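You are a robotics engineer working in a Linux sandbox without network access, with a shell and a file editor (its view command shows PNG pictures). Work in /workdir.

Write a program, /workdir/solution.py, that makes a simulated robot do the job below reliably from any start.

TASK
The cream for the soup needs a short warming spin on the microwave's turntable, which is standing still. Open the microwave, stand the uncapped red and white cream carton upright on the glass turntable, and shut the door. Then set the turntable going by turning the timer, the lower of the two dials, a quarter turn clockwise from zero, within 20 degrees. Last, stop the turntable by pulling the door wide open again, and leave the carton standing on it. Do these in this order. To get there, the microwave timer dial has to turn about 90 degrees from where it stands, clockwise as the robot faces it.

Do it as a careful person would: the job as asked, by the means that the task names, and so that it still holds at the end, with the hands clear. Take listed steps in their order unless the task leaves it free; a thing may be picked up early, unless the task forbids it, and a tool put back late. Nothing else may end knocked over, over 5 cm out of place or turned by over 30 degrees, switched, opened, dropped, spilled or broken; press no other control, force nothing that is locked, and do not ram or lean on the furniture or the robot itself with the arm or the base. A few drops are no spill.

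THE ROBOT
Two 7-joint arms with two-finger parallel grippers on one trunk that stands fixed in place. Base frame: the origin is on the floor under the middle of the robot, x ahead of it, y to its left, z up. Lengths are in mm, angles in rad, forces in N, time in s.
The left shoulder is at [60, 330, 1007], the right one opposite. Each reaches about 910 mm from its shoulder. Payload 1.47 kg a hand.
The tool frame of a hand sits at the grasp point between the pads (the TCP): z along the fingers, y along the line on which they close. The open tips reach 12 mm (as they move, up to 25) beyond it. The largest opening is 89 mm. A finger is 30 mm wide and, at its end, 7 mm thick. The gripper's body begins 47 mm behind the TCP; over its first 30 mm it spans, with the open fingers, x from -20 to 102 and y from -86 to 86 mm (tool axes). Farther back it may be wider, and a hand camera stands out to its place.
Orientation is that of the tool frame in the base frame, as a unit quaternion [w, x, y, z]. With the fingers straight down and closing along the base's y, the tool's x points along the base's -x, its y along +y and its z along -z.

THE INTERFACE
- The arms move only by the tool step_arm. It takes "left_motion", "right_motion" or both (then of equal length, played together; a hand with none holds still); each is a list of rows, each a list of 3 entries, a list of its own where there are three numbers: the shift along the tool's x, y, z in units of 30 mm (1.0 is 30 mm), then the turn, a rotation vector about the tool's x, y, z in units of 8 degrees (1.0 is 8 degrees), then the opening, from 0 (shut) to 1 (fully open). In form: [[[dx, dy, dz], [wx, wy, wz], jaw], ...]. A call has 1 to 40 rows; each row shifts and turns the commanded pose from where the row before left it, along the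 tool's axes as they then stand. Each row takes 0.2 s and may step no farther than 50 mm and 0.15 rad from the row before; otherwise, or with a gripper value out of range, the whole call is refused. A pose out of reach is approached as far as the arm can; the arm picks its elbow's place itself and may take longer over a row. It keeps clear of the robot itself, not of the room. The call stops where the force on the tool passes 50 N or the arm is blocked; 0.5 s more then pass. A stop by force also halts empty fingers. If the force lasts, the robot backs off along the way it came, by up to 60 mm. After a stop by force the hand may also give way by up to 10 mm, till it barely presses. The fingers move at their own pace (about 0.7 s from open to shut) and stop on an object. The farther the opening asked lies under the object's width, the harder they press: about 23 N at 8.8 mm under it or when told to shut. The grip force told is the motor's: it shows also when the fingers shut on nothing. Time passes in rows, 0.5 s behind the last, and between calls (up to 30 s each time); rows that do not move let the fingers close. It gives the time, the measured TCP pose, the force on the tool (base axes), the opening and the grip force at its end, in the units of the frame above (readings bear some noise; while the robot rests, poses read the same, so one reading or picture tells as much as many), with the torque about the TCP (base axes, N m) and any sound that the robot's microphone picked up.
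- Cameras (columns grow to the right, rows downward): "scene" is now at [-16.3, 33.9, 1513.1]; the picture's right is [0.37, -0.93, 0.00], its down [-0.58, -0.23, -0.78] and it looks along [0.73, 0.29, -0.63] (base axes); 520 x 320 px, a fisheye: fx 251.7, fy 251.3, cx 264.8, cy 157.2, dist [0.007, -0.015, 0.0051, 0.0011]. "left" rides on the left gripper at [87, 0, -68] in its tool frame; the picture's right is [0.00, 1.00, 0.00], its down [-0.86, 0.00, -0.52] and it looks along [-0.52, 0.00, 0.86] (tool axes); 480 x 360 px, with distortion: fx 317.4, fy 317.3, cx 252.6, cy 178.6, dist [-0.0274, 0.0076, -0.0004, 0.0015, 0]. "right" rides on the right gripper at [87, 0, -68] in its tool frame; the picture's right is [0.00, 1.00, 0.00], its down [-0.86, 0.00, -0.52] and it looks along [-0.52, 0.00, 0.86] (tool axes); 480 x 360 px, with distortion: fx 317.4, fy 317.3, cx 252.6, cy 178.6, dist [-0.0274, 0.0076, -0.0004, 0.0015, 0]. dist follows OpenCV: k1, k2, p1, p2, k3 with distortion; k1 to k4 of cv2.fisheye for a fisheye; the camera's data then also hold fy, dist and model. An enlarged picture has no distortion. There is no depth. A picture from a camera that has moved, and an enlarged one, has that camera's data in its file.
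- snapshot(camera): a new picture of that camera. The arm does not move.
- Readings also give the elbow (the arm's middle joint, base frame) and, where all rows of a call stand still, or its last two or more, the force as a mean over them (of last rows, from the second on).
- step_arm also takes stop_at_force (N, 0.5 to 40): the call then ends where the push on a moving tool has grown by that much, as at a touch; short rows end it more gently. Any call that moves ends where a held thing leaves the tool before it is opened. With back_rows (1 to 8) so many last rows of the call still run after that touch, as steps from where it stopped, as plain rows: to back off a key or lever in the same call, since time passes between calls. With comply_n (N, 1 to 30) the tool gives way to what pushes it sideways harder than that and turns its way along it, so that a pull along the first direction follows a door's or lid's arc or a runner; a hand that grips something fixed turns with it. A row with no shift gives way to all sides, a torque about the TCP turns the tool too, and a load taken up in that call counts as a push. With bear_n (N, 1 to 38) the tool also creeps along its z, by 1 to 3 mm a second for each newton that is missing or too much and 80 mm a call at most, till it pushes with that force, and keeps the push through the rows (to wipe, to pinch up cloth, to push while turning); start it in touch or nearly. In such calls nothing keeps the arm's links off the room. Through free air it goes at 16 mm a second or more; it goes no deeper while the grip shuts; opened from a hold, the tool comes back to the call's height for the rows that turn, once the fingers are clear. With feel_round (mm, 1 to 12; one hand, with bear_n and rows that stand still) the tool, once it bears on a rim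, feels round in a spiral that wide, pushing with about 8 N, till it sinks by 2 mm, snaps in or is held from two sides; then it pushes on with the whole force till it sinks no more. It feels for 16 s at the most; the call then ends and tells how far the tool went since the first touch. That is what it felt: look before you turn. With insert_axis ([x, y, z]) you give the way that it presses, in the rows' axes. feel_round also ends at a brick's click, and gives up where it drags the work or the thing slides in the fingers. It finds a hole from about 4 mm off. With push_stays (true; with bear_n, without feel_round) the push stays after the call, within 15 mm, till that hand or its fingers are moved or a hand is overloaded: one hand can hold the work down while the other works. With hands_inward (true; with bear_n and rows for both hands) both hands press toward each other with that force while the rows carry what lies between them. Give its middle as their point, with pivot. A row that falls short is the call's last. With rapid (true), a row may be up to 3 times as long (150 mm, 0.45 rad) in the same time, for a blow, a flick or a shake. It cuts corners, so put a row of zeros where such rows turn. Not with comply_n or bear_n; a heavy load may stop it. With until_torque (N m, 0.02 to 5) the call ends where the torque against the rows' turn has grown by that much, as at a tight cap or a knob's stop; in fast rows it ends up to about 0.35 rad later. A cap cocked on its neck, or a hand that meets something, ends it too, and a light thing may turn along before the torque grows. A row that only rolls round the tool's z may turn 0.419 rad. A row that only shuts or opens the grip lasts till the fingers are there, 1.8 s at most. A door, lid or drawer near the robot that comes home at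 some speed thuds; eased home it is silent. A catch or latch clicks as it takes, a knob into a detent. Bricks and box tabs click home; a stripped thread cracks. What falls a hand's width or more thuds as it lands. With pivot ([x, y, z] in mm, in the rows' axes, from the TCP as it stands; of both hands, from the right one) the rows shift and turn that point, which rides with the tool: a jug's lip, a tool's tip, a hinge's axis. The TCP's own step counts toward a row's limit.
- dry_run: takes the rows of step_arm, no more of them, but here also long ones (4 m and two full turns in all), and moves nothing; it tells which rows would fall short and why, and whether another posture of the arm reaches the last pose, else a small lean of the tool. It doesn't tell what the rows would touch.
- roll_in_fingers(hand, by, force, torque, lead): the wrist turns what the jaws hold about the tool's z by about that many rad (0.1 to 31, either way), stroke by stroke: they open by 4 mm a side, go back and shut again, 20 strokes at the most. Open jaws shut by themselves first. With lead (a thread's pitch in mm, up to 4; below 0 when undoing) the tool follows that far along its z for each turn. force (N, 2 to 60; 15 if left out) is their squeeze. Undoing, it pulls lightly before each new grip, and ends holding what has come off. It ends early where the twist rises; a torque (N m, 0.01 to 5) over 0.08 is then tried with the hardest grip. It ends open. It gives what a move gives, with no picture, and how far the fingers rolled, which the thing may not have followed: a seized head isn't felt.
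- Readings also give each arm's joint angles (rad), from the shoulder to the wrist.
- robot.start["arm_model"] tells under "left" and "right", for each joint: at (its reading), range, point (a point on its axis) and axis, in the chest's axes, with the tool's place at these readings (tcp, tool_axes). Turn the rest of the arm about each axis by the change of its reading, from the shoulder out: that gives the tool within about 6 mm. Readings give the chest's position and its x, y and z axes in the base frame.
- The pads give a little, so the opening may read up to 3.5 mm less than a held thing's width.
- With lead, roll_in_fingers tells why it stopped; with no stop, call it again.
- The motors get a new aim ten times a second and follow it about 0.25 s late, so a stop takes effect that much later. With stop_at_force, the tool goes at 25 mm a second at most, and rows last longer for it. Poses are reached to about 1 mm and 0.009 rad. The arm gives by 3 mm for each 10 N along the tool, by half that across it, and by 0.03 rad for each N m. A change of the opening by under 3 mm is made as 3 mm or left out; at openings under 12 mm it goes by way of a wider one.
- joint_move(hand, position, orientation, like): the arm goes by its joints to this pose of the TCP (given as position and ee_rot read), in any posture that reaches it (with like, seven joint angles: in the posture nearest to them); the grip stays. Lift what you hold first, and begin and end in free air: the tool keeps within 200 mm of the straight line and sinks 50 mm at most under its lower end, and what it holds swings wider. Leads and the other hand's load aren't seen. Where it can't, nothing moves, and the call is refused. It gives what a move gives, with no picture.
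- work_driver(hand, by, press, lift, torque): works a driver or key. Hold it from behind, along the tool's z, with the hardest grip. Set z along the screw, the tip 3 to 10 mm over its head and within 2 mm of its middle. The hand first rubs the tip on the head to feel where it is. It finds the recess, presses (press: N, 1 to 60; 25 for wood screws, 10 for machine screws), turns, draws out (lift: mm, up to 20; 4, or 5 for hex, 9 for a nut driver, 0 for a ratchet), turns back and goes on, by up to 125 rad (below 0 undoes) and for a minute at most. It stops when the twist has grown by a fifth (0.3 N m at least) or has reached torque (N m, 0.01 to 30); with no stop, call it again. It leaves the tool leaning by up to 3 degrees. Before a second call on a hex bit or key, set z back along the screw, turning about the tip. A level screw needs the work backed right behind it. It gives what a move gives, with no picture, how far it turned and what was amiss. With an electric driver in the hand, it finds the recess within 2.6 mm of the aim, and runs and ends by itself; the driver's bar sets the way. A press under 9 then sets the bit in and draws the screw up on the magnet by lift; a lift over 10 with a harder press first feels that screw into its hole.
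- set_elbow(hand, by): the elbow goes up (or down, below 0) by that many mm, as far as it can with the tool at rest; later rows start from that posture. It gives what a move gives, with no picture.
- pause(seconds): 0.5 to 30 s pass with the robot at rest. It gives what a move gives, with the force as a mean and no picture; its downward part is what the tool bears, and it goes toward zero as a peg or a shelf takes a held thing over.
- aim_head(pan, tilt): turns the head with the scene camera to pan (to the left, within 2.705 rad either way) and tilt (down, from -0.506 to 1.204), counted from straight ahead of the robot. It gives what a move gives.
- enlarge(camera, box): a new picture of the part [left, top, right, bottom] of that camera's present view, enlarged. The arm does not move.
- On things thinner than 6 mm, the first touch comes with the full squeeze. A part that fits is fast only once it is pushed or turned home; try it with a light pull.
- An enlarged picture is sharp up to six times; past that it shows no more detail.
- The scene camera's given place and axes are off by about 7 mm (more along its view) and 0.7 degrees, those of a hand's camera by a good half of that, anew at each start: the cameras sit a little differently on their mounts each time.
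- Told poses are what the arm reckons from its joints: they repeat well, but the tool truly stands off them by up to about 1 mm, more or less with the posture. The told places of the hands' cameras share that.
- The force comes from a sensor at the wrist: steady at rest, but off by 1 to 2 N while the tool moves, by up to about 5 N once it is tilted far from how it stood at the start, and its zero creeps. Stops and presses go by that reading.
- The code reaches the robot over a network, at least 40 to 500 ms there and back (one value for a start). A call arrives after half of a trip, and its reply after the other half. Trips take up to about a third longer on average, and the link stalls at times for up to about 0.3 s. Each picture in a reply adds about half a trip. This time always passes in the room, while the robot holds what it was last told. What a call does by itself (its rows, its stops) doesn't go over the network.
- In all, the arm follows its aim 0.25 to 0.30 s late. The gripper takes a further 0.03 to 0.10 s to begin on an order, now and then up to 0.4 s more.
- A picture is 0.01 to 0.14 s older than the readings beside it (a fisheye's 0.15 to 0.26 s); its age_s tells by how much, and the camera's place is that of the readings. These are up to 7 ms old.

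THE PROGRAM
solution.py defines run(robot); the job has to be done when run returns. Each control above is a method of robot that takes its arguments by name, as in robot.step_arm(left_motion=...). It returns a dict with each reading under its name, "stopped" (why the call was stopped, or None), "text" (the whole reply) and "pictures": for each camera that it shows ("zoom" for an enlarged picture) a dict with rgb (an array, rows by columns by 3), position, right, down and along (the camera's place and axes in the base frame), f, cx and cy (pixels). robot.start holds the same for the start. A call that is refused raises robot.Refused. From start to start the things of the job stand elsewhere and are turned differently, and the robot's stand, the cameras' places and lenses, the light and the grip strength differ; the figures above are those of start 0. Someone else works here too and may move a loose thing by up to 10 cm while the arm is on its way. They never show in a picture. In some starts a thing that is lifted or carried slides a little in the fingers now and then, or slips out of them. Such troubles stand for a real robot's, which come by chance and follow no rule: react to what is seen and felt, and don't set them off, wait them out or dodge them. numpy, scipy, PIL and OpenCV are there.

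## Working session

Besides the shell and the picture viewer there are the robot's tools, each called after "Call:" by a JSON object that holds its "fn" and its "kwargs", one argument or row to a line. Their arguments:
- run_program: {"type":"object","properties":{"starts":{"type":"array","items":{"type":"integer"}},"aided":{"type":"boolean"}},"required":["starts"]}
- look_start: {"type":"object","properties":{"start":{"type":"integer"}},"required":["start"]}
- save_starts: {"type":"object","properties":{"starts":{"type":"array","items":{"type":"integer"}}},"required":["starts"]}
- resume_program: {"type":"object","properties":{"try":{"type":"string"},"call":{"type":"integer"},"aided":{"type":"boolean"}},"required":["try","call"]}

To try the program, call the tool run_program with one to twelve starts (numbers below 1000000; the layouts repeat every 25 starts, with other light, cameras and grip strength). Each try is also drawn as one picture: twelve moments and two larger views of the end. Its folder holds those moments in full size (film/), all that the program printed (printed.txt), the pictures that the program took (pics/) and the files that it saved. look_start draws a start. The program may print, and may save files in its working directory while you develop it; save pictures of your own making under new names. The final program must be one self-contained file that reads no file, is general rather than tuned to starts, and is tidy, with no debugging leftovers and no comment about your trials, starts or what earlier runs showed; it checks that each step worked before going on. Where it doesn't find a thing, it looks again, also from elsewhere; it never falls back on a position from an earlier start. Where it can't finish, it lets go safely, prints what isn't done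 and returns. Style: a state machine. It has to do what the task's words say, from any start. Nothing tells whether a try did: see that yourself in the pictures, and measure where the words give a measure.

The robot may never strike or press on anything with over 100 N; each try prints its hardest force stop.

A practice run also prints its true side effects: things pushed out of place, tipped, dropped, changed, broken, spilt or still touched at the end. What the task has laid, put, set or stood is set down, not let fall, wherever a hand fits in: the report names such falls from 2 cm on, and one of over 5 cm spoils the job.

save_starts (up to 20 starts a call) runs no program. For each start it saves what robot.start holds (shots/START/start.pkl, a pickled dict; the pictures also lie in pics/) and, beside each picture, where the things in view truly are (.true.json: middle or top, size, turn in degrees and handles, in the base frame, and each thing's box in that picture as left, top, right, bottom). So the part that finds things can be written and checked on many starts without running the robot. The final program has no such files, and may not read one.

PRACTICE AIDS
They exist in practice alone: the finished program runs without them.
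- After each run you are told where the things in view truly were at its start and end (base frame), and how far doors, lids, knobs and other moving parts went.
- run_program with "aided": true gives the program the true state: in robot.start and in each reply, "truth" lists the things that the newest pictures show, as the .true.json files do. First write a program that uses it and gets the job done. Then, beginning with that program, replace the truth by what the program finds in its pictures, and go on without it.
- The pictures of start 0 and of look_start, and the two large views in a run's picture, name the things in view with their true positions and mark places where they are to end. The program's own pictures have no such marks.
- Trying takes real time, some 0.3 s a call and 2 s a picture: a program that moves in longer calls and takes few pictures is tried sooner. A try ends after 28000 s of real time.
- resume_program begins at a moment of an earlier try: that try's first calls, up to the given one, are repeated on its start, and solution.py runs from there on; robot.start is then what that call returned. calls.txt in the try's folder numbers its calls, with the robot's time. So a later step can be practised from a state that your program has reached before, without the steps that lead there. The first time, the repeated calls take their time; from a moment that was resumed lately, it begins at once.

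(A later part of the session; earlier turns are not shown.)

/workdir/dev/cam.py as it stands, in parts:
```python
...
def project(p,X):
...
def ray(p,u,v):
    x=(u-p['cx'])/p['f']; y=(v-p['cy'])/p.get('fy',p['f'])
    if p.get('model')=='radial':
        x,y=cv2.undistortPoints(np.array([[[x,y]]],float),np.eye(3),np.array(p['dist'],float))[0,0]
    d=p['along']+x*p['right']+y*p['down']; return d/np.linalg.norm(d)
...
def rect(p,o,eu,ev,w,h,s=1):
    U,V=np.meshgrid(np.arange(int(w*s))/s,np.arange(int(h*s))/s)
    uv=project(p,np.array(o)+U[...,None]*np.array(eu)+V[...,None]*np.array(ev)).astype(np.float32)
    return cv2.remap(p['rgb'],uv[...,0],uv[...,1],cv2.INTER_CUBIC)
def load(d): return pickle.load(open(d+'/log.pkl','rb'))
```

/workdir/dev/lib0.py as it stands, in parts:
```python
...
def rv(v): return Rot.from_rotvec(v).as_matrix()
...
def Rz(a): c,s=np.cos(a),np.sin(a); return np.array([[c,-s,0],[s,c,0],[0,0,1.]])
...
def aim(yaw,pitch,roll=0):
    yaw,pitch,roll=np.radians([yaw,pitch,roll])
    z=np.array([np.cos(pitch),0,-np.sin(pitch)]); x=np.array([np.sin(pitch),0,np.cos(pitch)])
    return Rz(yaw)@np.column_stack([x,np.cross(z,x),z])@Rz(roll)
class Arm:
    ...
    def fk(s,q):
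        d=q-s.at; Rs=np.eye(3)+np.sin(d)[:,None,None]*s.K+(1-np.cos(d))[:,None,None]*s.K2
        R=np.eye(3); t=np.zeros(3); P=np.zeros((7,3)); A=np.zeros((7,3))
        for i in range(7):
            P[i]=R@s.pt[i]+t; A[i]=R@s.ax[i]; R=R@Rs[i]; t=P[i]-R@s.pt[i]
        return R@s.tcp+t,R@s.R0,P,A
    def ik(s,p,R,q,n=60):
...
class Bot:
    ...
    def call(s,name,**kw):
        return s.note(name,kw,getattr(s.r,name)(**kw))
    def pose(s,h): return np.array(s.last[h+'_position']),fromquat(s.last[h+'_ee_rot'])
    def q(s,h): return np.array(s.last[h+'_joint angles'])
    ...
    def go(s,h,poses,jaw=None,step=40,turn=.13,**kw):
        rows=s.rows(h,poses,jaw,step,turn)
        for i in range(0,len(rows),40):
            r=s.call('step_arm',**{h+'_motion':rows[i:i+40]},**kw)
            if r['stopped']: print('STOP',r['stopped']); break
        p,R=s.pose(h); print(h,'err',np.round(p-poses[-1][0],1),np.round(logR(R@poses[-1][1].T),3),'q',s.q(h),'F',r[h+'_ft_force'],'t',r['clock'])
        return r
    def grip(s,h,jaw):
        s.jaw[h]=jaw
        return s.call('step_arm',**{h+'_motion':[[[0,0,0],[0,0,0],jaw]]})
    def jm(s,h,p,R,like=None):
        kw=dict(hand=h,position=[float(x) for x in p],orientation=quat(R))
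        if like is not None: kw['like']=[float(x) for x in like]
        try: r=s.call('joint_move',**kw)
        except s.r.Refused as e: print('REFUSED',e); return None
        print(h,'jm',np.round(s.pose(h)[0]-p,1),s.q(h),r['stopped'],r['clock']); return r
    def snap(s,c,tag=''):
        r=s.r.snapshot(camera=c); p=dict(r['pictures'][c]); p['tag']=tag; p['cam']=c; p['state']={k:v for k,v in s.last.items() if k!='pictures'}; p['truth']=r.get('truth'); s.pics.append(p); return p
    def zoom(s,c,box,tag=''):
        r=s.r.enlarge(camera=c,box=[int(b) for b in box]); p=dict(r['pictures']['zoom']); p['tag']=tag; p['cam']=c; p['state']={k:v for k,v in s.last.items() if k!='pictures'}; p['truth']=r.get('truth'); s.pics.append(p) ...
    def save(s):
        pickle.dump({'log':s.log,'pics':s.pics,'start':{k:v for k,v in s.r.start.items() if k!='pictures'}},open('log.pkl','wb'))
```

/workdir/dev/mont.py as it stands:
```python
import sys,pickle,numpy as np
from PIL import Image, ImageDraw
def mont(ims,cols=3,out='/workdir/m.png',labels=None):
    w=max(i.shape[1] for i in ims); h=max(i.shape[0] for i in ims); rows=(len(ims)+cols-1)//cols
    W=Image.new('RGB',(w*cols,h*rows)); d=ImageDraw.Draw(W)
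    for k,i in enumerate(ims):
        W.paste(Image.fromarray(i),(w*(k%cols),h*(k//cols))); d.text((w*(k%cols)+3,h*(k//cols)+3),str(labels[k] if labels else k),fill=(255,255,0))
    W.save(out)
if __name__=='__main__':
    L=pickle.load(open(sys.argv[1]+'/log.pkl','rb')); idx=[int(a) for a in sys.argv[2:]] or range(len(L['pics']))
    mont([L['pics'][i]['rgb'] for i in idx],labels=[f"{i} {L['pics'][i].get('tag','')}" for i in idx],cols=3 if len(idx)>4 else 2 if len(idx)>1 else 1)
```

View /workdir/m.png

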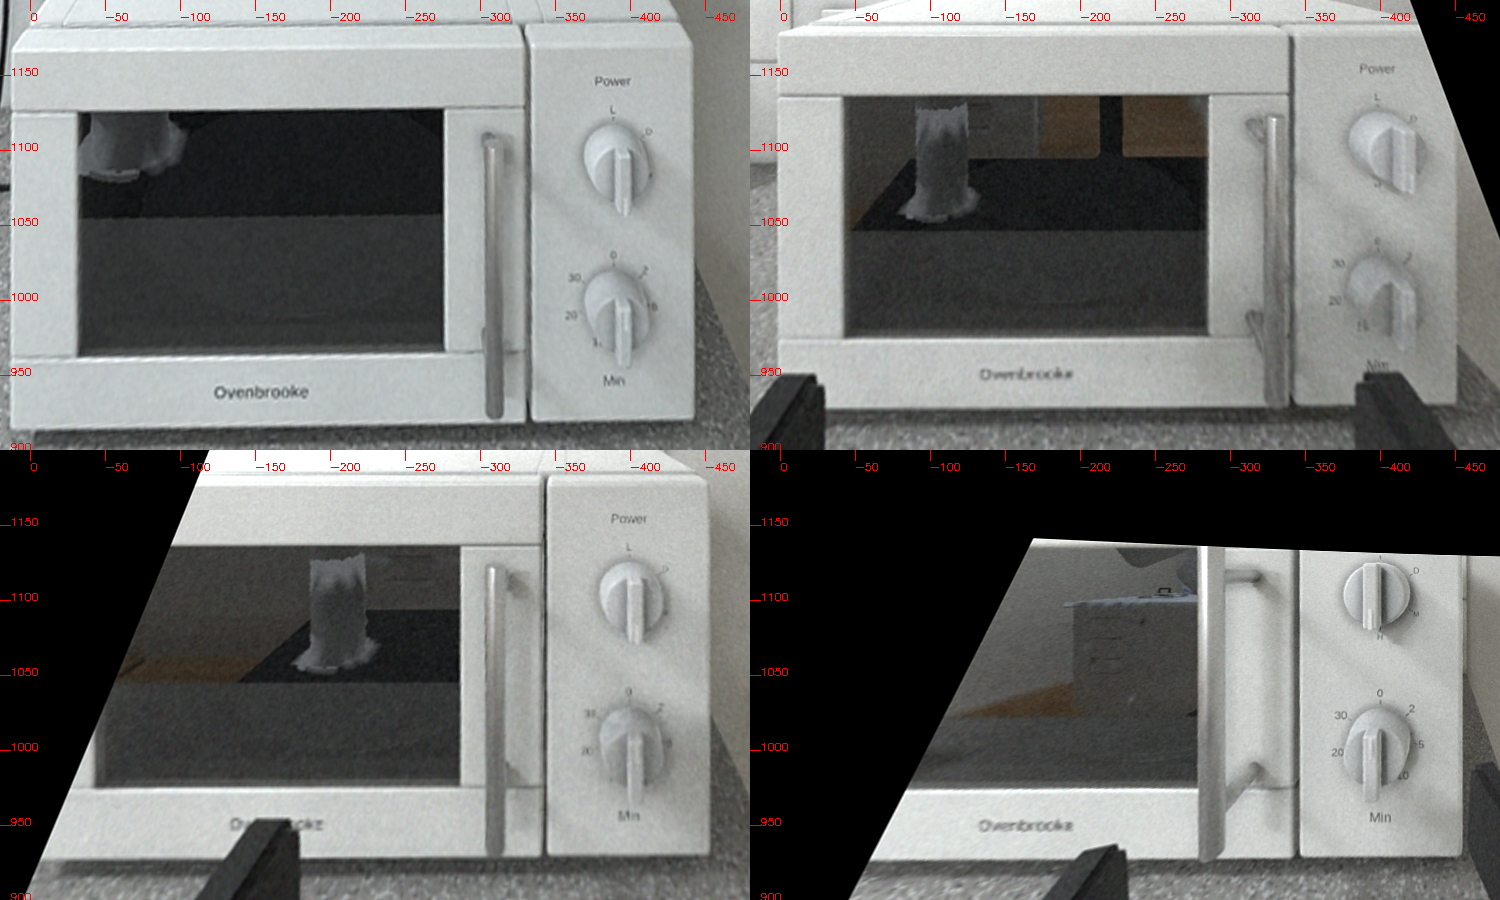

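```bash
cd /workdir; cat > t.py <<'E'
import sys; sys.path.insert(0,'dev')
from cam import *; from lib0 import *
np.set_printoptions(precision=3,suppress=True,linewidth=200)
L=load(sys.argv[1]); prev=L['start']; arms={h:Arm(L['start'],h) for h in('left','right')}
for name,kw,r in L['log']:
    for h in arms:
        if name=='step_arm' and h+'_motion' in kw:
            A=arms[h]; q=np.array(prev[h+'_joint angles']); q0=q.copy(); p,R,_,_=A.fk(q)
            for d,w,j in kw[h+'_motion']:
                for k in range(2):
                    pass
                p=p+R@np.array(d)*30; R=R@rv(np.array(w)*np.radians(8)); q,ok=A.ik(p,R,q)
            qq=np.array(r[h+'_joint angles']); print(h,len(kw[h+'_motion']),ok,'from',q0,'\n  pred',q,'\n  real',qq,'elb',A.fk(q)[2][3],r[h+'_elbow'], 'fkerr',A.fk(qq)[0]-r[h+'_position'])
    prev=r
A=arms['right']; 
for h in arms:
    p,R,P,Ax=arms[h].fk(np.zeros(7)); print(p,R,P,Ax,sep='\n')
E
python3 t.py runs/003_start0
```

```text
right 8 True from [ 1.052 -0.304 -0.361  1.681 -0.108  1.745 -2.454] 
  pred [ 0.931 -0.662 -0.562  1.605 -0.386  2.086 -2.869] 
  real [ 0.967 -0.677 -0.571  1.602 -0.4    2.094 -2.848] elb [  -4.139 -463.043 1265.608] [-0.9, -469.2, 1263.1] fkerr [ 0.037 -0.649  0.248]
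left 8 True from [ 1.29  -0.511 -0.494  1.606 -0.257  1.984 -2.393] 
  pred [ 1.176 -0.913 -0.642  1.485 -0.707  2.323 -2.922] 
  real [ 1.297 -0.977 -0.604  1.464 -0.768  2.4   -2.833] elb [   9.684  532.335 1219.553] [29.1, 549.0, 1206.9] fkerr [-0.173  0.161  0.001]
right 4 True from [ 1.026 -0.724  0.021  2.735 -1.806  1.093  2.072] 
  pred [ 1.082 -0.188  0.186  2.307 -1.706  1.295  2.147] 
  real [ 1.058 -0.187  0.208  2.306 -1.7    1.29   2.143] elb [  49.424 -328.905 1304.617] [48.9, -328.1, 1304.2] fkerr [-0.042  0.122 -0.116]
right 6 True from [ 1.058 -0.187  0.208  2.306 -1.7    1.29   2.143] 
  pred [ 0.793 -0.204 -0.133  2.537 -2.307  0.979  2.555] 
  real [ 0.773 -0.202 -0.112  2.534 -2.304  0.976  2.562] elb [  59.045 -340.749 1304.608] [57.9, -340.0, 1304.9] fkerr [-0.178 -0.198 -0.645]
right 5 False from [ 0.773 -0.202 -0.112  2.534 -2.304  0.976  2.562] 
  pred [ 0.759 -0.397 -0.772  2.924 -3.034  1.11   3.034] 
  real [ 0.548 -0.286 -0.162  2.723 -3.063  0.969  3.06 ] elb [  28.186 -410.716 1291.895] [36.0, -355.0, 1303.0] fkerr [-0.031  0.16  -0.11 ]
[ -41.002  330.001 1889.512]
[[-1. -0.  0.]
 [ 0. -1.  0.]
 [ 0.  0.  1.]]
[[  59.9    330.    1007.1  ]
 [  59.9    330.    1007.1  ]
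 [  59.906  329.972 1300.107]
 [ 112.385  329.973 1300.093]
 [  34.87   329.971 1642.645]
 [  34.87   329.971 1642.645]
 [ -41.093  329.981 1739.712]]
[[ 0.  0. -1.]
 [ 0.  1.  0.]
 [-0. -0. -1.]
 [ 0.  1. -0.]
 [-0. -0. -1.]
 [ 0.  1. -0.]
 [-0. -0. -1.]]
[ -40.987 -329.942 1889.337]
[[-1.  0.  0.]
 [-0. -1.  0.]
 [ 0.  0.  1.]]
[[  59.9   -330.    1007.1  ]
 [  59.9   -330.    1007.1  ]
 [  59.825 -329.983 1300.075]
 [ 112.455 -329.953 1300.128]
 [  35.    -329.978 1642.553]
 [  35.    -329.978 1642.553]
 [ -41.036 -329.954 1739.537]]
[[ 0.  0.  1.]
 [-0.  1.  0.]
 [ 0.  0.  1.]
 [-0.  1. -0.]
 [-0. -0.  1.]
 [-0.  1. -0.]
 [ 0.  0.  1.]]
```

```bash
cd /workdir; cat > dev/e2.py <<'E'
def run(robot):
    b=Bot(robot)
    try:
        H=np.array([652,258,0.])
        def hp(th,yaw,pitch=45,back=0,z=1060):
            R=aim(yaw,pitch,180); p=H+Rz(-np.radians(th))@np.array([-38,-317,z]); return p-back*R[:,2],R
        b.go('right',[([330,-400,1250],aim(0,90,180))])
        b.call('aim_head',pan=0.1,tilt=0.6)
        b.go('left',[hp(0,-25,back=90)],jaw=.5); b.snap('left')
        b.go('left',[hp(0,-25)],stop_at_force=10); b.snap('left')
        r=b.grip('left',0); print(r['left_finger_gap'],r['left_finger_force'],r['left_ft_force'])
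        for th in (.5,1,2,3,5,10):
            r=b.go('left',[hp(th,-25)]); print(th,r['left_finger_gap'],r['text'].split('head pan')[1], [t['now'] for t in b.snap('left')['truth'] if 'door' in t['name']]); b.pics.pop()
        for t0,t1 in ((10,40),(40,70),(70,95)):
            r=b.go('left',[hp(th,-25-(th-10)*.6) for th in range(t0+5,t1+1,5)]); print(r['left_finger_gap'],r['left_wrist_torque'],[t['now'] for t in b.snap('left')['truth'] if 'door' in t['name']])
        b.snap('scene')
        b.grip('left',.45); b.go('left',[hp(95,-76,back=80)]); b.call('pause',seconds=3);  print([t['now'] for t in b.snap('left')['truth'] if 'door' in t['name']])
        b.zoom('scene',[190,70,390,230])
        b.jm('right',[430,-50,1150],aim(15,0,0)); b.snap('right')
        b.go('right',[([520,0,1050],aim(15,0,0))]); b.snap('right')
        b.go('right',[([560,40,1020],aim(10,-20,0))]); b.snap('right')
        b.go('right',[([560,-30,1020],aim(20,-20,0))]); b.snap('right'); b.snap('scene')
    finally: b.save()
E
cat dev/lib0.py dev/e2.py > solution.py
```

```text
(no output)
```

Call:
{"fn": "run_program", "kwargs": {
  "starts": [0],
  "aided": true
}}

```text
start 0: the program ran to its end; ended at 43 s after 40 calls; force stops 0; side effects: none; picture: runs/004_start0/film.png
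truly, at the start (base frame, mm): microwave door middle [666.0, 86.0, 1051.0], turned to 0.0 degrees (shut 0.0, open 100.0); light cream carton middle [534.0, 443.0, 976.0], turned -101.0 degrees; microwave plate top [831.0, 78.0, 962.0], turned -90.0 degrees; microwave timer dial middle [638.0, -143.0, 1007.0], turned to 0.0 degrees (shut 0.0, open 300.0)
truly, at the end (base frame, mm): microwave door middle [488.0, 204.0, 1051.0], turned to 76.3 degrees (shut 0.0, open 100.0); light cream carton middle [534.0, 443.0, 976.0], turned -101.0 degrees; microwave plate top [831.0, 78.0, 962.0], turned -90.0 degrees; microwave timer dial middle [638.0, -143.0, 1007.0], turned to 0.0 degrees (shut 0.0, open 300.0); microwave power dial middle [638.0, -143.0, 1104.0], turned to 180.0 degrees (shut 0.0, open 180.0); microwave turntable middle [831.0, 78.0, 958.0], turned to 0.0 degrees (shut 0.0, open 90.0)
truly, parts that move: microwave door turns from 0 (shut) to 100 (open) degrees: 0 at the start, 0 to 76.3 on the way, 76.3 at the end; microwave timer dial turns from 0 (shut) to 300 (open) degrees: 0 at the start, 0 to 0 on the way, 0 at the end; microwave turntable turns from 0 (shut) to 90 (open) degrees: 0 at the start, 0 to 0 on the way, 0 at the end; microwave power dial turns from 0 (shut) to 180 (open) degrees: 180 at the start, 180 to 180 on the way, 180 at the end
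right err [0.  0.4 0.1] [ 0.004 -0.002  0.002] q [ 0.967 -0.677 -0.571  1.602 -0.4    2.094 -2.848] F [0.1, 0.4, 0.0] t 2.2
left err [-0.2  0.4  0.8] [0.001 0.004 0.004] q [ 1.361 -0.044 -0.698  1.965 -0.408  0.473 -2.628] F [0.3, 0.2, 0.3] t 6.0
left err [ 1.3  0.1 -0.3] [ 0.    -0.005  0.001] q [ 1.248  0.271 -0.668  1.864  0.003  0.288 -2.915] F [0.1, 0.0, 0.4] t 10.6
11.7 22.8 [1.5, 2.1, 0.2]
left err [ 1.9  0.8 -0.3] [ 0.001 -0.001  0.001] q [ 1.251e+00  2.640e-01 -6.680e-01  1.869e+00 -2.000e-03  2.910e-01
 -2.909e+00] F [5.1, 1.1, 0.1] t 13.1
0.5 11.7 , tilt: [0.099, 0.6] [0.5]
left err [ 0.1  1.  -0.2] [0.001 0.002 0.003] q [ 1.271  0.25  -0.684  1.885 -0.028  0.293 -2.887] F [4.7, 3.2, 0.2] t 14.2
1 11.7 , tilt: [0.099, 0.6] [1.3]
left err [-0.1  0.9 -0.3] [0.001 0.001 0.002] q [ 1.292  0.232 -0.698  1.906 -0.056  0.288 -2.862] F [2.7, 4.9, 0.2] t 15.4
2 11.7 , tilt: [0.099, 0.6] [2.3]
left err [-0.3  1.1 -0.3] [-0.002  0.002 -0.001] q [ 1.311  0.213 -0.71   1.929 -0.082  0.281 -2.841] F [2.3, 5.9, -0.3] t 16.6
3 11.7 , tilt: [0.099, 0.6] [3.4]
left err [ 0.6  1.1 -0.2] [0.001 0.002 0.003] q [ 1.354  0.18  -0.745  1.962 -0.152  0.281 -2.779] F [2.0, 7.5, -1.2] t 17.7
5 11.7 , tilt: [0.099, 0.6] [5.3]
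left err [ 1.2  0.9 -0.3] [ 0.002 -0.001  0.005] q [ 1.457  0.082 -0.82   2.049 -0.377  0.288 -2.59 ] F [3.0, 9.3, -1.3] t 18.9
10 11.7 , tilt: [0.099, 0.6] [10.3]
left err [ 2.6 -1.  -0.3] [-0.002 -0.003 -0.001] q [ 1.4   -0.663 -0.731  2.553 -0.885  0.414 -2.59 ] F [10.0, 8.6, -2.0] t 21.0
11.7 [0.14, -0.25, -0.16] [40.0]
left err [ 1.5 -1.4 -0.4] [-0.008 -0.005  0.001] q [ 1.443 -1.742 -0.803  2.759 -0.956  1.206 -3.061] F [18.4, 4.0, -5.9] t 23.2
11.7 [-0.1, -0.2, -0.12] [70.3]
left err [  -2.8 -107.    -0.4] [ 0.003 -0.004  0.2  ] q [ 1.627 -2.03  -0.717  2.702 -1.026  1.55  -3.07 ] F [19.5, 2.5, -9.2] t 24.5
11.7 [-0.14, -0.3, -0.11] [76.3]
left err [  10.9 -161.9  -56.9] [ 0.002 -0.003  0.2  ] q [ 1.623 -2.03  -0.723  2.7   -1.026  1.546 -3.074] F [0.0, 0.1, 0.0] t 27.9
[76.3]
right jm [-0.4  0.  -0.3] [-0.565 -1.21   1.016  2.801 -0.349 -0.562  1.243] None 37.6
right err [ 0.4  0.1 -0.3] [ 0.     0.    -0.001] q [-1.044 -1.403  1.497  2.555 -0.04  -0.721  1.421] F [-0.1, -0.2, 0.4] t 39.6
right err [ 0.1 -1.  -0.3] [-0.002  0.008 -0.002] q [-1.157 -2.007  1.658  2.22   0.819 -0.401  1.255] F [0.1, -0.2, 0.6] t 41.2
right err [0.2 0.9 0.7] [ 0.001 -0.004  0.002] q [-1.372 -1.724  1.792  2.365  0.71  -1.031  1.29 ] F [0.1, 0.0, 0.6] t 42.5
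```

```bash
cd /workdir; python3 dev/mont.py runs/004_start0 0 4 7 9 10 11
```

```text
(no output)
```

View /workdir/m.png

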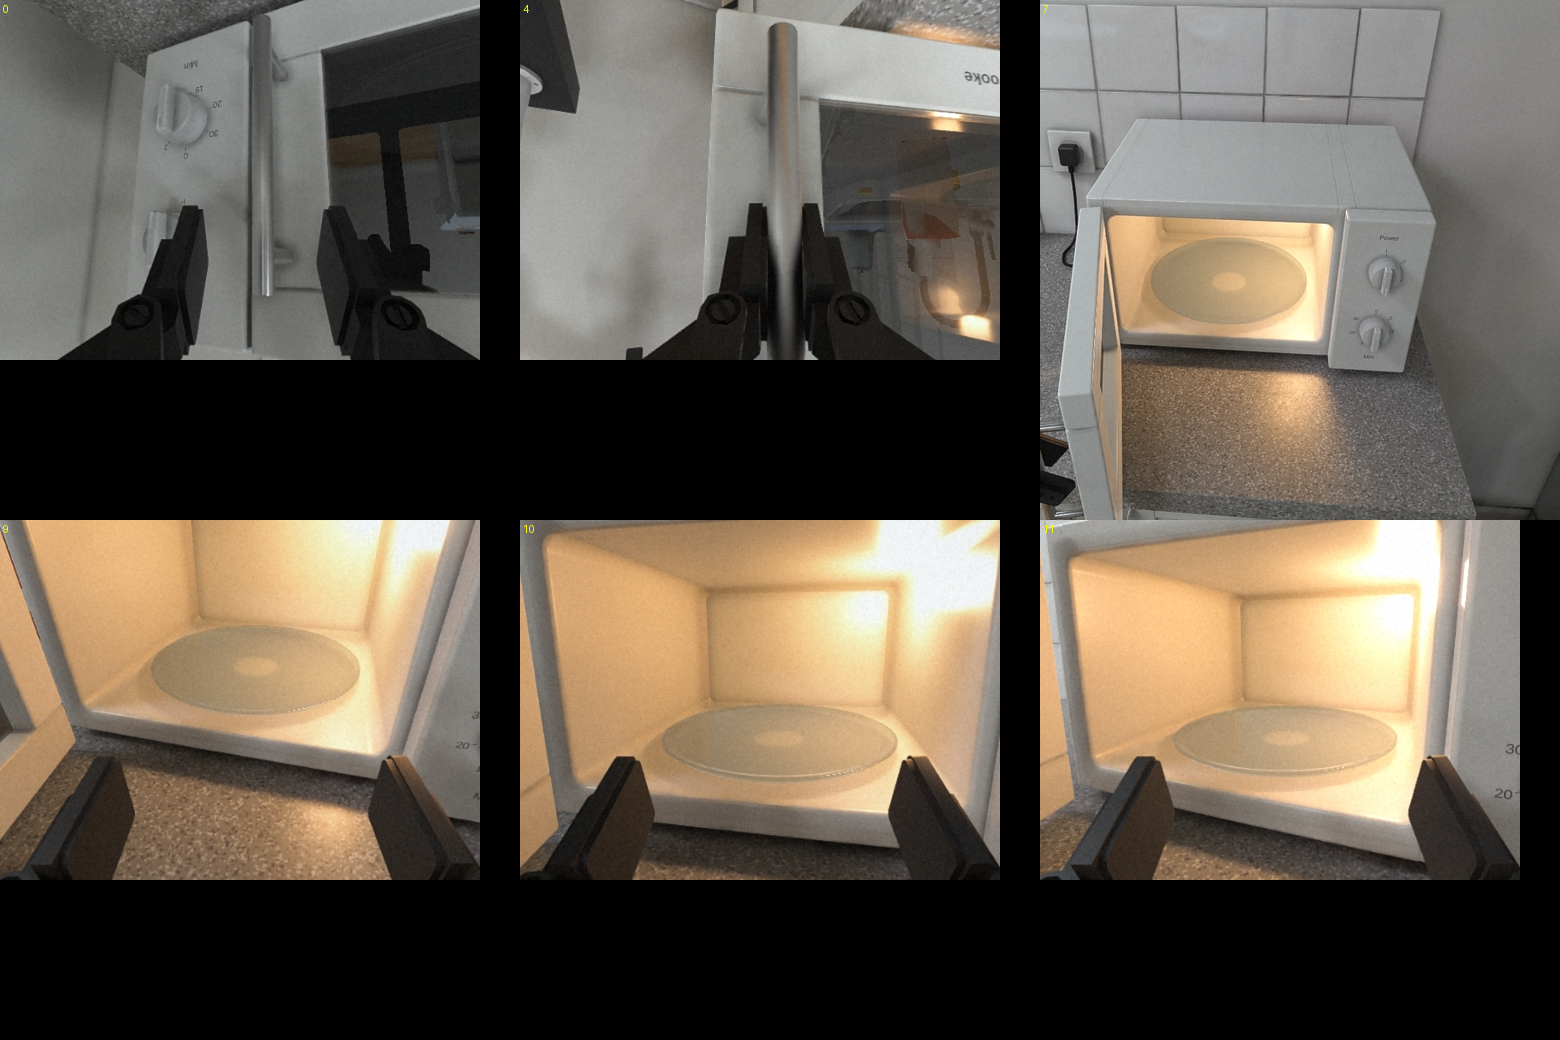

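View /workdir/runs/004_start0/film.png

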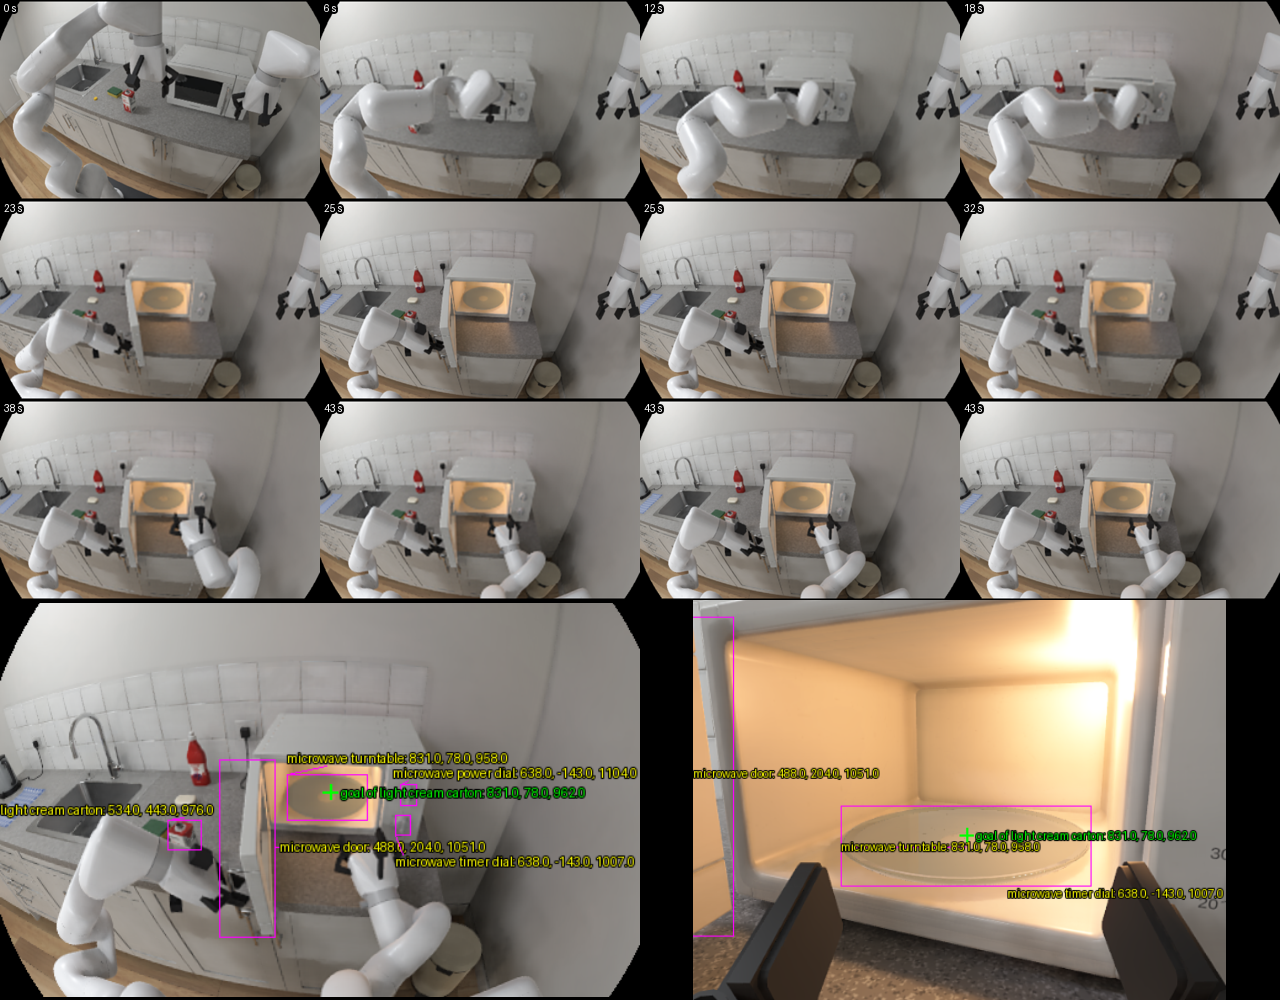

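```bash
cd /workdir; cat > t.py <<'E'
import sys; sys.path.insert(0,'dev')
from cam import *
L=load('runs/004_start0'); P=L['pics']
ims=[]
for i in (10,11):
    im=rect(P[i],[682,258+20,1200],[0,-1,0],[0,0,-1],400,300,1.5).copy()
    for y in range(0,-481,-50): cv2.line(im,(int((20-y)*1.5),0),(int((20-y)*1.5),10),(255,0,0)); cv2.putText(im,str(y),(int((20-y)*1.5),20),0,.35,(255,0,0))
    for z in range(900,1200,50): cv2.line(im,(0,int((1200-z)*1.5)),(10,int((1200-z)*1.5)),(255,0,0)); cv2.putText(im,str(z),(10,int((1200-z)*1.5)),0,.35,(255,0,0))
    ims.append(im)
P3=load('runs/003_start0')['pics']
a=rect(P3[0],[652+450,258+700,910],[0,-1,0],[-1,0,0],1600,800,.5).copy()
for y in range(700,-900,-100): cv2.putText(a,str(y),(int((700-y)*.5),10),0,.35,(255,0,0)); cv2.line(a,(int((700-y)*.5),10),(int((700-y)*.5),20),(255,0,0))
for x in range(400,-400,-100): cv2.putText(a,str(x),(10,int((450-x)*.5)),0,.35,(255,0,0)); cv2.line(a,(0,int((450-x)*.5)),(10,int((450-x)*.5)),(255,0,0))
c=rect(P[9],[652+380,258+20,962],[0,-1,0],[-1,0,0],400,400,1).copy()
cv2.circle(c,(200,201),122,(255,0,0))
Image.fromarray(np.vstack([np.hstack(ims[:2]),np.hstack([a,c])])).save('m.png')
np.set_printoptions(precision=1,suppress=True)
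# wall / floor features
p=P3[0]
for u,v in ((380,305),(392,285),(385,256)):
    d=ray(p,u,v)
E
python3 t.py
```

```text
(no output)
```

View /workdir/m.png

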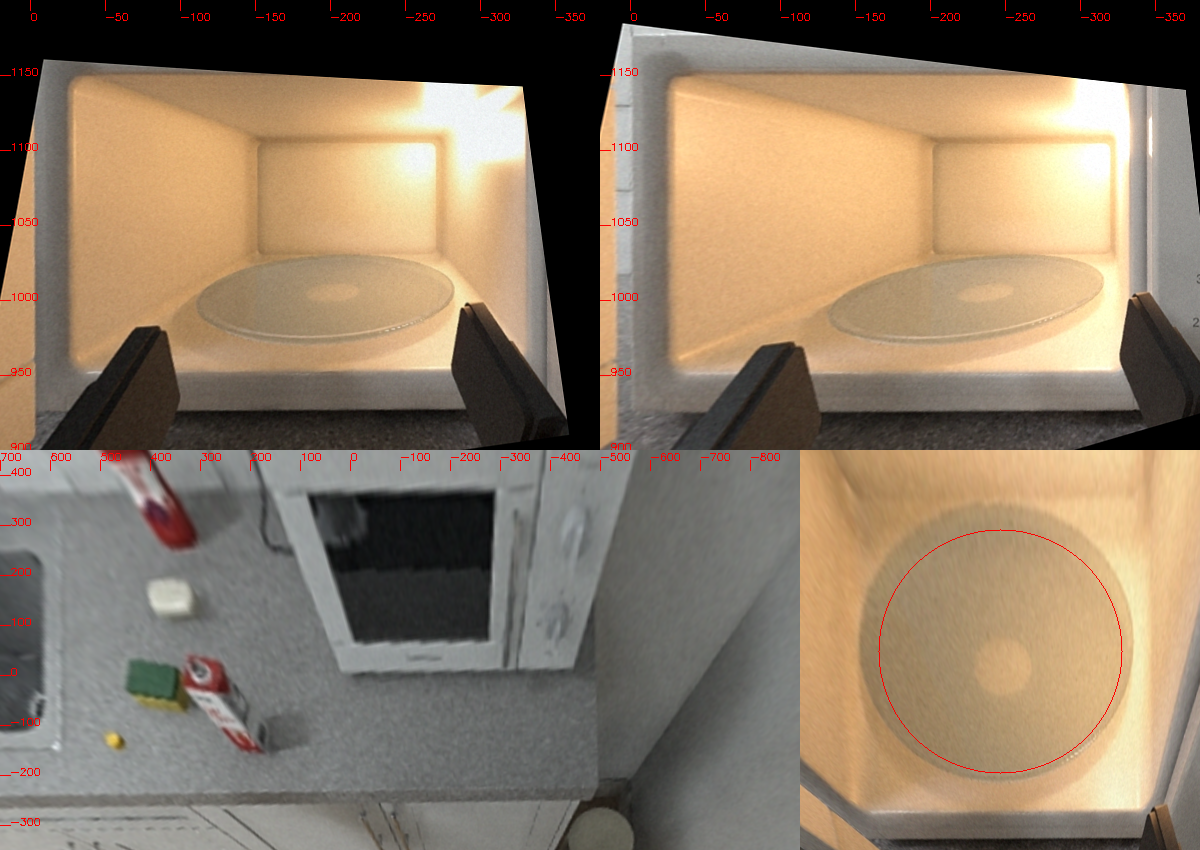

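```bash
cd /workdir; cat > dev/e3.py <<'E'
def run(robot):
    b=Bot(robot)
    try:
        H=np.array([652,258,0.])
        b.go('right',[([330,-400,1250],aim(0,90,180))])
        b.call('aim_head',pan=-0.3,tilt=0.7)
        b.jm('left',[450,420,1330],aim(-135,-15,0)); b.snap('left')
        b.jm('left',[420,380,1250],aim(-135,10,0)); b.snap('left')
        b.jm('left',[420,200,1300],aim(-90,-20,0)); b.snap('left')
        b.jm('left',[400,420,1300],aim(-100,-10,0))
        D=H+[0,-401,1007]
        b.jm('right',D+[-130,0,0],aim(0,0,0),like=[.77,-.2,-.11,2.53,-1.9,.97,2.0]); b.snap('left'); b.snap('scene'); b.snap('right')
        b.go('right',[(D+[-70,0,0],aim(0,0,0))],jaw=.4);  b.snap('right'); b.zoom('left',[160,20,420,220])
        b.go('right',[(D+[-70,0,0],aim(0,0,0))],jaw=0); b.grip('right',0)
        r=b.go('right',[(D+[-30,0,0],aim(0,0,0))],stop_at_force=4); print(r['right_position'],r['text'].split('head pan')[1])
        b.go('right',[(D+[-70,0,0],aim(0,0,0))]); b.grip('right',.3)
        r=b.go('right',[(D+[-20,0,0],aim(0,0,0))],stop_at_force=4); print(r['right_position'],r['text'].split('head pan')[1])
        p=b.pose('right')[0]+[-4,0,0]
        b.go('right',[(p,aim(0,0,0))]); r=b.grip('right',0); print(r['right_finger_gap'],r['right_ft_force']); b.snap('right')
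        for a in (30,60,90):
            r=b.go('right',[(p,aim(0,0,a))]); print(r['right_finger_gap'],r['right_wrist_torque'],r['text'].split('head pan')[1]); print([(t['name'],t['now']) for t in b.snap('right')['truth'] if 'now' in t]); b.pics.pop()
        b.grip('right',.35); b.go('right',[(p+[-60,0,0],aim(0,0,90)),(p+[-80,0,0],aim(0,0,0))]); b.snap('right')
        for i in range(3):
            r=b.call('pause',seconds=10);  print(r['text'].split('head pan')[1]); print(r['clock'],[(t['name'],t['now']) for t in b.snap('scene')['truth'] if 'now' in t]); b.pics.pop()
        b.zoom('scene',[100,60,330,230])
    finally: b.save()
E
cat dev/lib0.py dev/e3.py > solution.py
```

```text
(no output)
```

Call:
{"fn": "run_program", "kwargs": {
  "starts": [0],
  "aided": true
}}

```text
start 0: the program ran to its end; ended at 72 s after 41 calls; force stops 0; side effects: none; picture: runs/005_start0/film.png
truly, at the start (base frame, mm): microwave door middle [666.0, 86.0, 1051.0], turned to 0.0 degrees (shut 0.0, open 100.0); light cream carton middle [534.0, 443.0, 976.0], turned -101.0 degrees; microwave plate top [831.0, 78.0, 962.0], turned -90.0 degrees; microwave timer dial middle [638.0, -143.0, 1007.0], turned to 0.0 degrees (shut 0.0, open 300.0)
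truly, at the end (base frame, mm): microwave door middle [666.0, 86.0, 1051.0], turned to 0.0 degrees (shut 0.0, open 100.0); light cream carton middle [534.0, 443.0, 976.0], turned -101.0 degrees; microwave timer dial middle [638.0, -143.0, 1007.0], turned to 71.0 degrees (shut 0.0, open 300.0); microwave power dial middle [638.0, -143.0, 1104.0], turned to 180.0 degrees (shut 0.0, open 180.0); microwave turntable middle [831.0, 78.0, 958.0], turned to 1353.0 degrees (shut 0.0, open 90.0)
truly, parts that move: microwave door turns from 0 (shut) to 100 (open) degrees: 0 at the start, 0 to 0 on the way, 0 at the end; microwave timer dial turns from 0 (shut) to 300 (open) degrees: 0 at the start, 0 to 80.6 on the way, 71 at the end; microwave turntable turns from 0 (shut) to 90 (open) degrees: 0 at the start, 0 to 1353 on the way, 1353 at the end; microwave power dial turns from 0 (shut) to 180 (open) degrees: 180 at the start, 180 to 180 on the way, 180 at the end
7  0.993  2.779] F [-1.2, -0.9, 1.2] t 21.7
[594.7, -144.1, 1007.7] , tilt: [-0.302, 0.7]
stopped in row 2 (right hand): the force on the tool changed by as much as was asked; the commanded pose now lies on the row's line, as far along as the tool got
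right err [-0.5  0.8 -1.2] [0.001 0.001 0.001] q [ 0.852 -0.019 -0.325  2.501 -2.508  1.012  2.766] F [0.3, -0.2, 0.6] t 22.6
STOP stopped in row 2 (right hand): the force on the tool changed by as much as was asked; the commanded pose now lies on the row's line, as far along as the tool got
right err [-27.1   0.5   0.2] [0. 0. 0.] q [ 0.827  0.042 -0.335  2.426 -2.536  0.977  2.791] F [0.1, -0.1, 0.5] t 25.8
[604.9, -142.5, 1007.2] , tilt: [-0.302, 0.7]
stopped in row 2 (right hand): the force on the tool changed by as much as was asked; the commanded pose now lies on the row's line, as far along as the tool got
right err [ 0.2 -0.2 -0.6] [0.    0.003 0.003] q [ 0.829  0.031 -0.332  2.438 -2.532  0.981  2.786] F [0.1, 0.0, 0.1] t 26.7
8.8 [0.4, -1.1, 0.5]
right err [ 0.3 -1.   0.4] [ 0.006 -0.001 -0.003] q [-1.031  0.756  1.574  2.51  -2.744  1.349  2.745] F [1.3, -2.7, 0.5] t 31.9
8.8 [-0.06, -0.01, -0.02] , tilt: [-0.302, 0.7]
[('microwave door', 0.0), ('microwave timer dial', 30.3), ('microwave power dial', 180.0), ('microwave turntable', 41.4)]
right err [ 0.3 -1.2  0.2] [-0.002 -0.006 -0.004] q [-1.033  1.037  1.576  2.529 -2.876  1.443  3.047] F [0.3, -5.5, 1.3] t 33.7
8.8 [-0.05, -0.08, -0.25] , tilt: [-0.302, 0.7]
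[('microwave door', 0.0), ('microwave timer dial', 59.9), ('microwave power dial', 180.0), ('microwave turntable', 102.3)]
right err [ 0.4 -1.3  0.5] [-0.163  0.015 -0.007] q [-1.035  1.459  1.585  2.541 -3.058  1.51   3.061] F [-0.6, -6.1, -2.9] t 35.6
8.8 [-0.05, -0.09, -0.16] , tilt: [-0.302, 0.7]
[('microwave door', 0.0), ('microwave timer dial', 80.6), ('microwave power dial', 180.0), ('microwave turntable', 160.4)]
right err [69.5  0.1  2.3] [ 1.43   0.015 -0.011] q [-1.049  1.482  1.595  2.574 -3.06   1.522  3.06 ] F [0.3, -0.2, 0.1] t 38.3
, tilt: [-0.302, 0.7]
49.3 [('microwave door', 0.0), ('microwave timer dial', 77.2), ('microwave power dial', 180.0), ('microwave turntable', 613.5)]
, tilt: [-0.302, 0.7]
60.3 [('microwave door', 0.0), ('microwave timer dial', 74.1), ('microwave power dial', 180.0), ('microwave turntable', 974.5)]
, tilt: [-0.302, 0.7]
71.2 [('microwave door', 0.0), ('microwave timer dial', 71.1), ('microwave power dial', 180.0), ('microwave turntable', 1337.5)]
```

```bash
cd /workdir; head -12 runs/005_start0/printed.txt | cut -c1-250; python3 dev/mont.py runs/005_start0 0 1 2 3 4 7 8 9 6
```

```text
right err [ 0.4 -0.7  0.4] [ 0.004 -0.002 -0.   ] q [ 0.969 -0.675 -0.574  1.599 -0.4    2.096 -2.852] F [0.1, 0.2, 0.0] t 2.2
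REFUSED it found no way there; nothing moved
REFUSED it found no way there; nothing moved
REFUSED it found no way there; nothing moved
left jm [0.3 0.5 0.6] [-0.618  0.218 -0.26   1.607  1.536  2.639 -1.772] None 8.3
right jm [-0.4  0.6 -0.2] [ 0.911 -0.187 -0.276  2.684 -2.405  1.103  2.688] None 15.3
right err [0.4 0.  0.2] [-0.003 -0.003  0.   ] q [ 0.857 -0.019 -0.332  2.501 -2.513  1.019  2.766] F [0.0, -0.2, 0.5] t 17.3
right err [-0.4 -0.1 -0.1] [-0.001  0.006  0.001] q [ 0.855 -0.024 -0.332  2.501 -2.51   1.005  2.761] F [0.1, -0.2, 0.6] t 19.1
STOP stopped in row 2 (right hand): the force on the tool changed by as much as was asked; the commanded pose now lies on the row's line, as far along as the tool got
right err [-27.3  -1.1   0.7] [0. 0. 0.] q [ 0.841  0.01  -0.339  2.461 -2.527  0.993  2.779] F [-1.2, -0.9, 1.2] t 21.7
[594.7, -144.1, 1007.7] , tilt: [-0.302, 0.7]
stopped in row 2 (right hand): the force on the tool changed by as much as was asked; the commanded pose now lies on the row's line, as far along as the tool got
```

View /workdir/m.png

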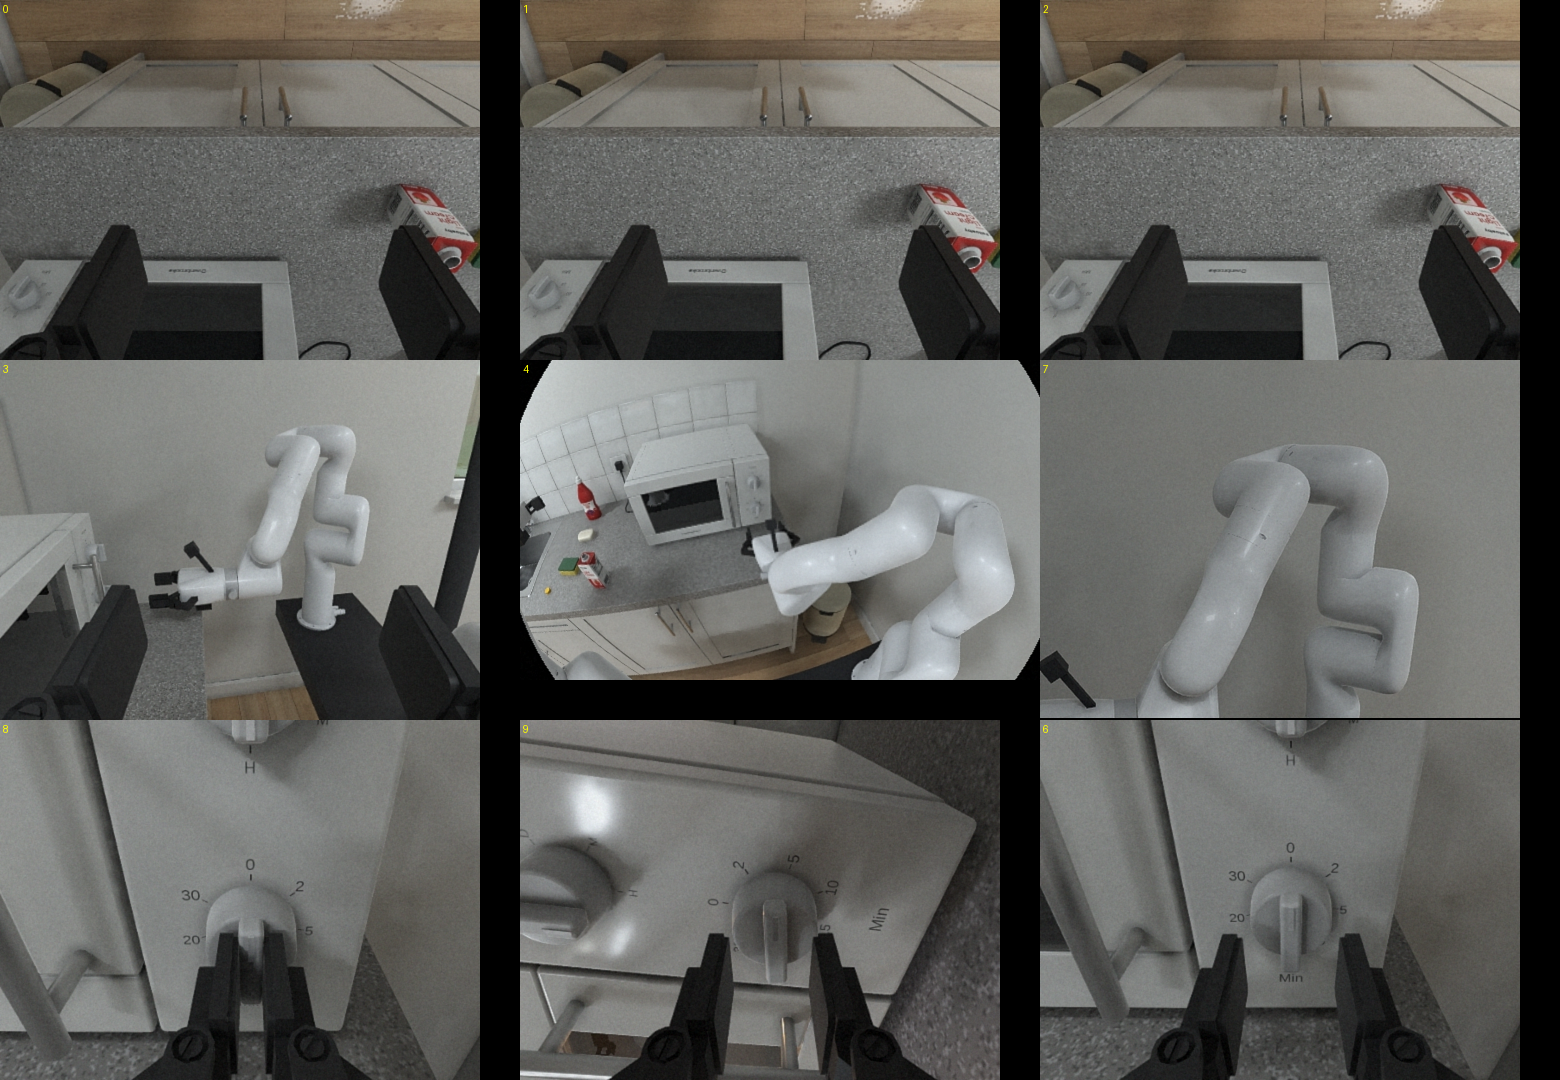

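```bash
cd /workdir; cat > t.py <<'E'
import sys; sys.path.insert(0,'dev')
from cam import *; from lib0 import *
from mont import mont
def seg(k,a,b,r,n): return [(k,*(np.array(a)+(np.array(b)-np.array(a))*t),r) for t in np.linspace(0,1,n)]
S=seg(0,(0,0,-250),(0,0,-130),52,3)+seg(1,(0,0,-70),(0,0,0),50,2)+seg(2,(0,95,0),(0,95,95),45,3)+seg(2,(0,45,100),(0,0,105),48,2)+seg(3,(0,0,160),(5,0,220),48,2)+seg(3,(52,0,293),(52,0,293),48,1)
S+=seg(4,(52,-85,293),(0,-70,355),45,3)+seg(4,(-25,0,400),(-25,0,450),45,2)+seg(5,(-25,0,500),(-25,-45,635),42,4)+seg(6,(-25,10,635),(-101,0,640),42,3)+seg(6,(-101,0,680),(-101,0,720),42,2)
S+=seg(7,(-101,0,760),(-101,0,800),42,2)
S=np.array(S)
def spheres(A,q):
    P0=A.fk(np.zeros(7))[2]; sh=P0[0]
    def chain(q):
        d=q-A.at; R=np.eye(3); t=np.zeros(3); out=[(R,t)]
        for i in range(7):
            P=R@A.pt[i]+t; R=R@rv(A.ax[i]*d[i]); t=P-R@A.pt[i]; out.append((R,t))
        return out
    C0=chain(np.zeros(7)); C=chain(q); X=[]
    for k,x,y,z,r in S:
        R0,t0=C0[int(k)]; R,t=C[int(k)]; X.append(R@R0.T@(sh+[x,y,z]-t0)+t)
    return np.array(X)
ims=[]
for run,i,box in (('005',3,(140,40,420,320)),('005',7,None),('005',4,(220,60,520,320)),('004',12,(60,100,360,320)),('003',13,(0,150,200,320)),('003',8,(290,130,520,320))):
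    L=load(f'runs/{run}_start0'); p=L['pics'][i]; box=box or (0,0,480,358); s=500/max(box[2]-box[0],box[3]-box[1])
    im=cv2.resize(p['rgb'][box[1]:box[3],box[0]:box[2]],None,fx=s,fy=s,interpolation=cv2.INTER_CUBIC)
    for h in ('left','right'):
        if p['cam']==h: continue
        X=spheres(Arm(L['start'],h),np.array(p['state'][h+'_joint angles']))
        for x,sp in zip(X,S):
            d=x-p['position']; d/=np.linalg.norm(d); u=np.cross(d,[0,0,1]); u/=np.linalg.norm(u); v=np.cross(d,u); a=np.linspace(0,6.3,24)[:,None]
            uv=(project(p,x+sp[4]*(u*np.cos(a)+v*np.sin(a)))-box[:2])*s
            cv2.polylines(im,[uv.astype(np.int32)],False,[(0,0,0),(255,0,0),(0,160,0),(0,0,255),(255,0,255),(255,128,0),(0,160,160),(255,0,0)][int(sp[0])])
    ims.append(im)
mont(ims)
p=load('runs/005_start0')['pics'][3]
for u,v in ((276,241),(357,234),(310,355),(380,275)):
    d=ray(p,u,v); print(p['position']+d*(740-p['position'][2])/d[2])
for u,v in ((468,150),(480,150),(436,250),(459,250)):
    d=ray(p,u,v); print(p['position']+d*(0-p['position'][1])/d[1])
E
python3 t.py
```

```text
[ 151.72128774 -473.13864324  740.        ]
[-165.21862887 -466.07363954  740.        ]
[192.47982622   7.37771841 740.        ]
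[-119.08458477 -225.49394781  740.        ]
[-9.50955755e+01 -5.68434189e-14  1.20765653e+03]
[-1.22510139e+02 -5.68434189e-14  1.20634450e+03]
[-7.84120519e+01  5.68434189e-14  9.84556086e+02]
[-1.37867826e+02  5.68434189e-14  9.77228925e+02]
```

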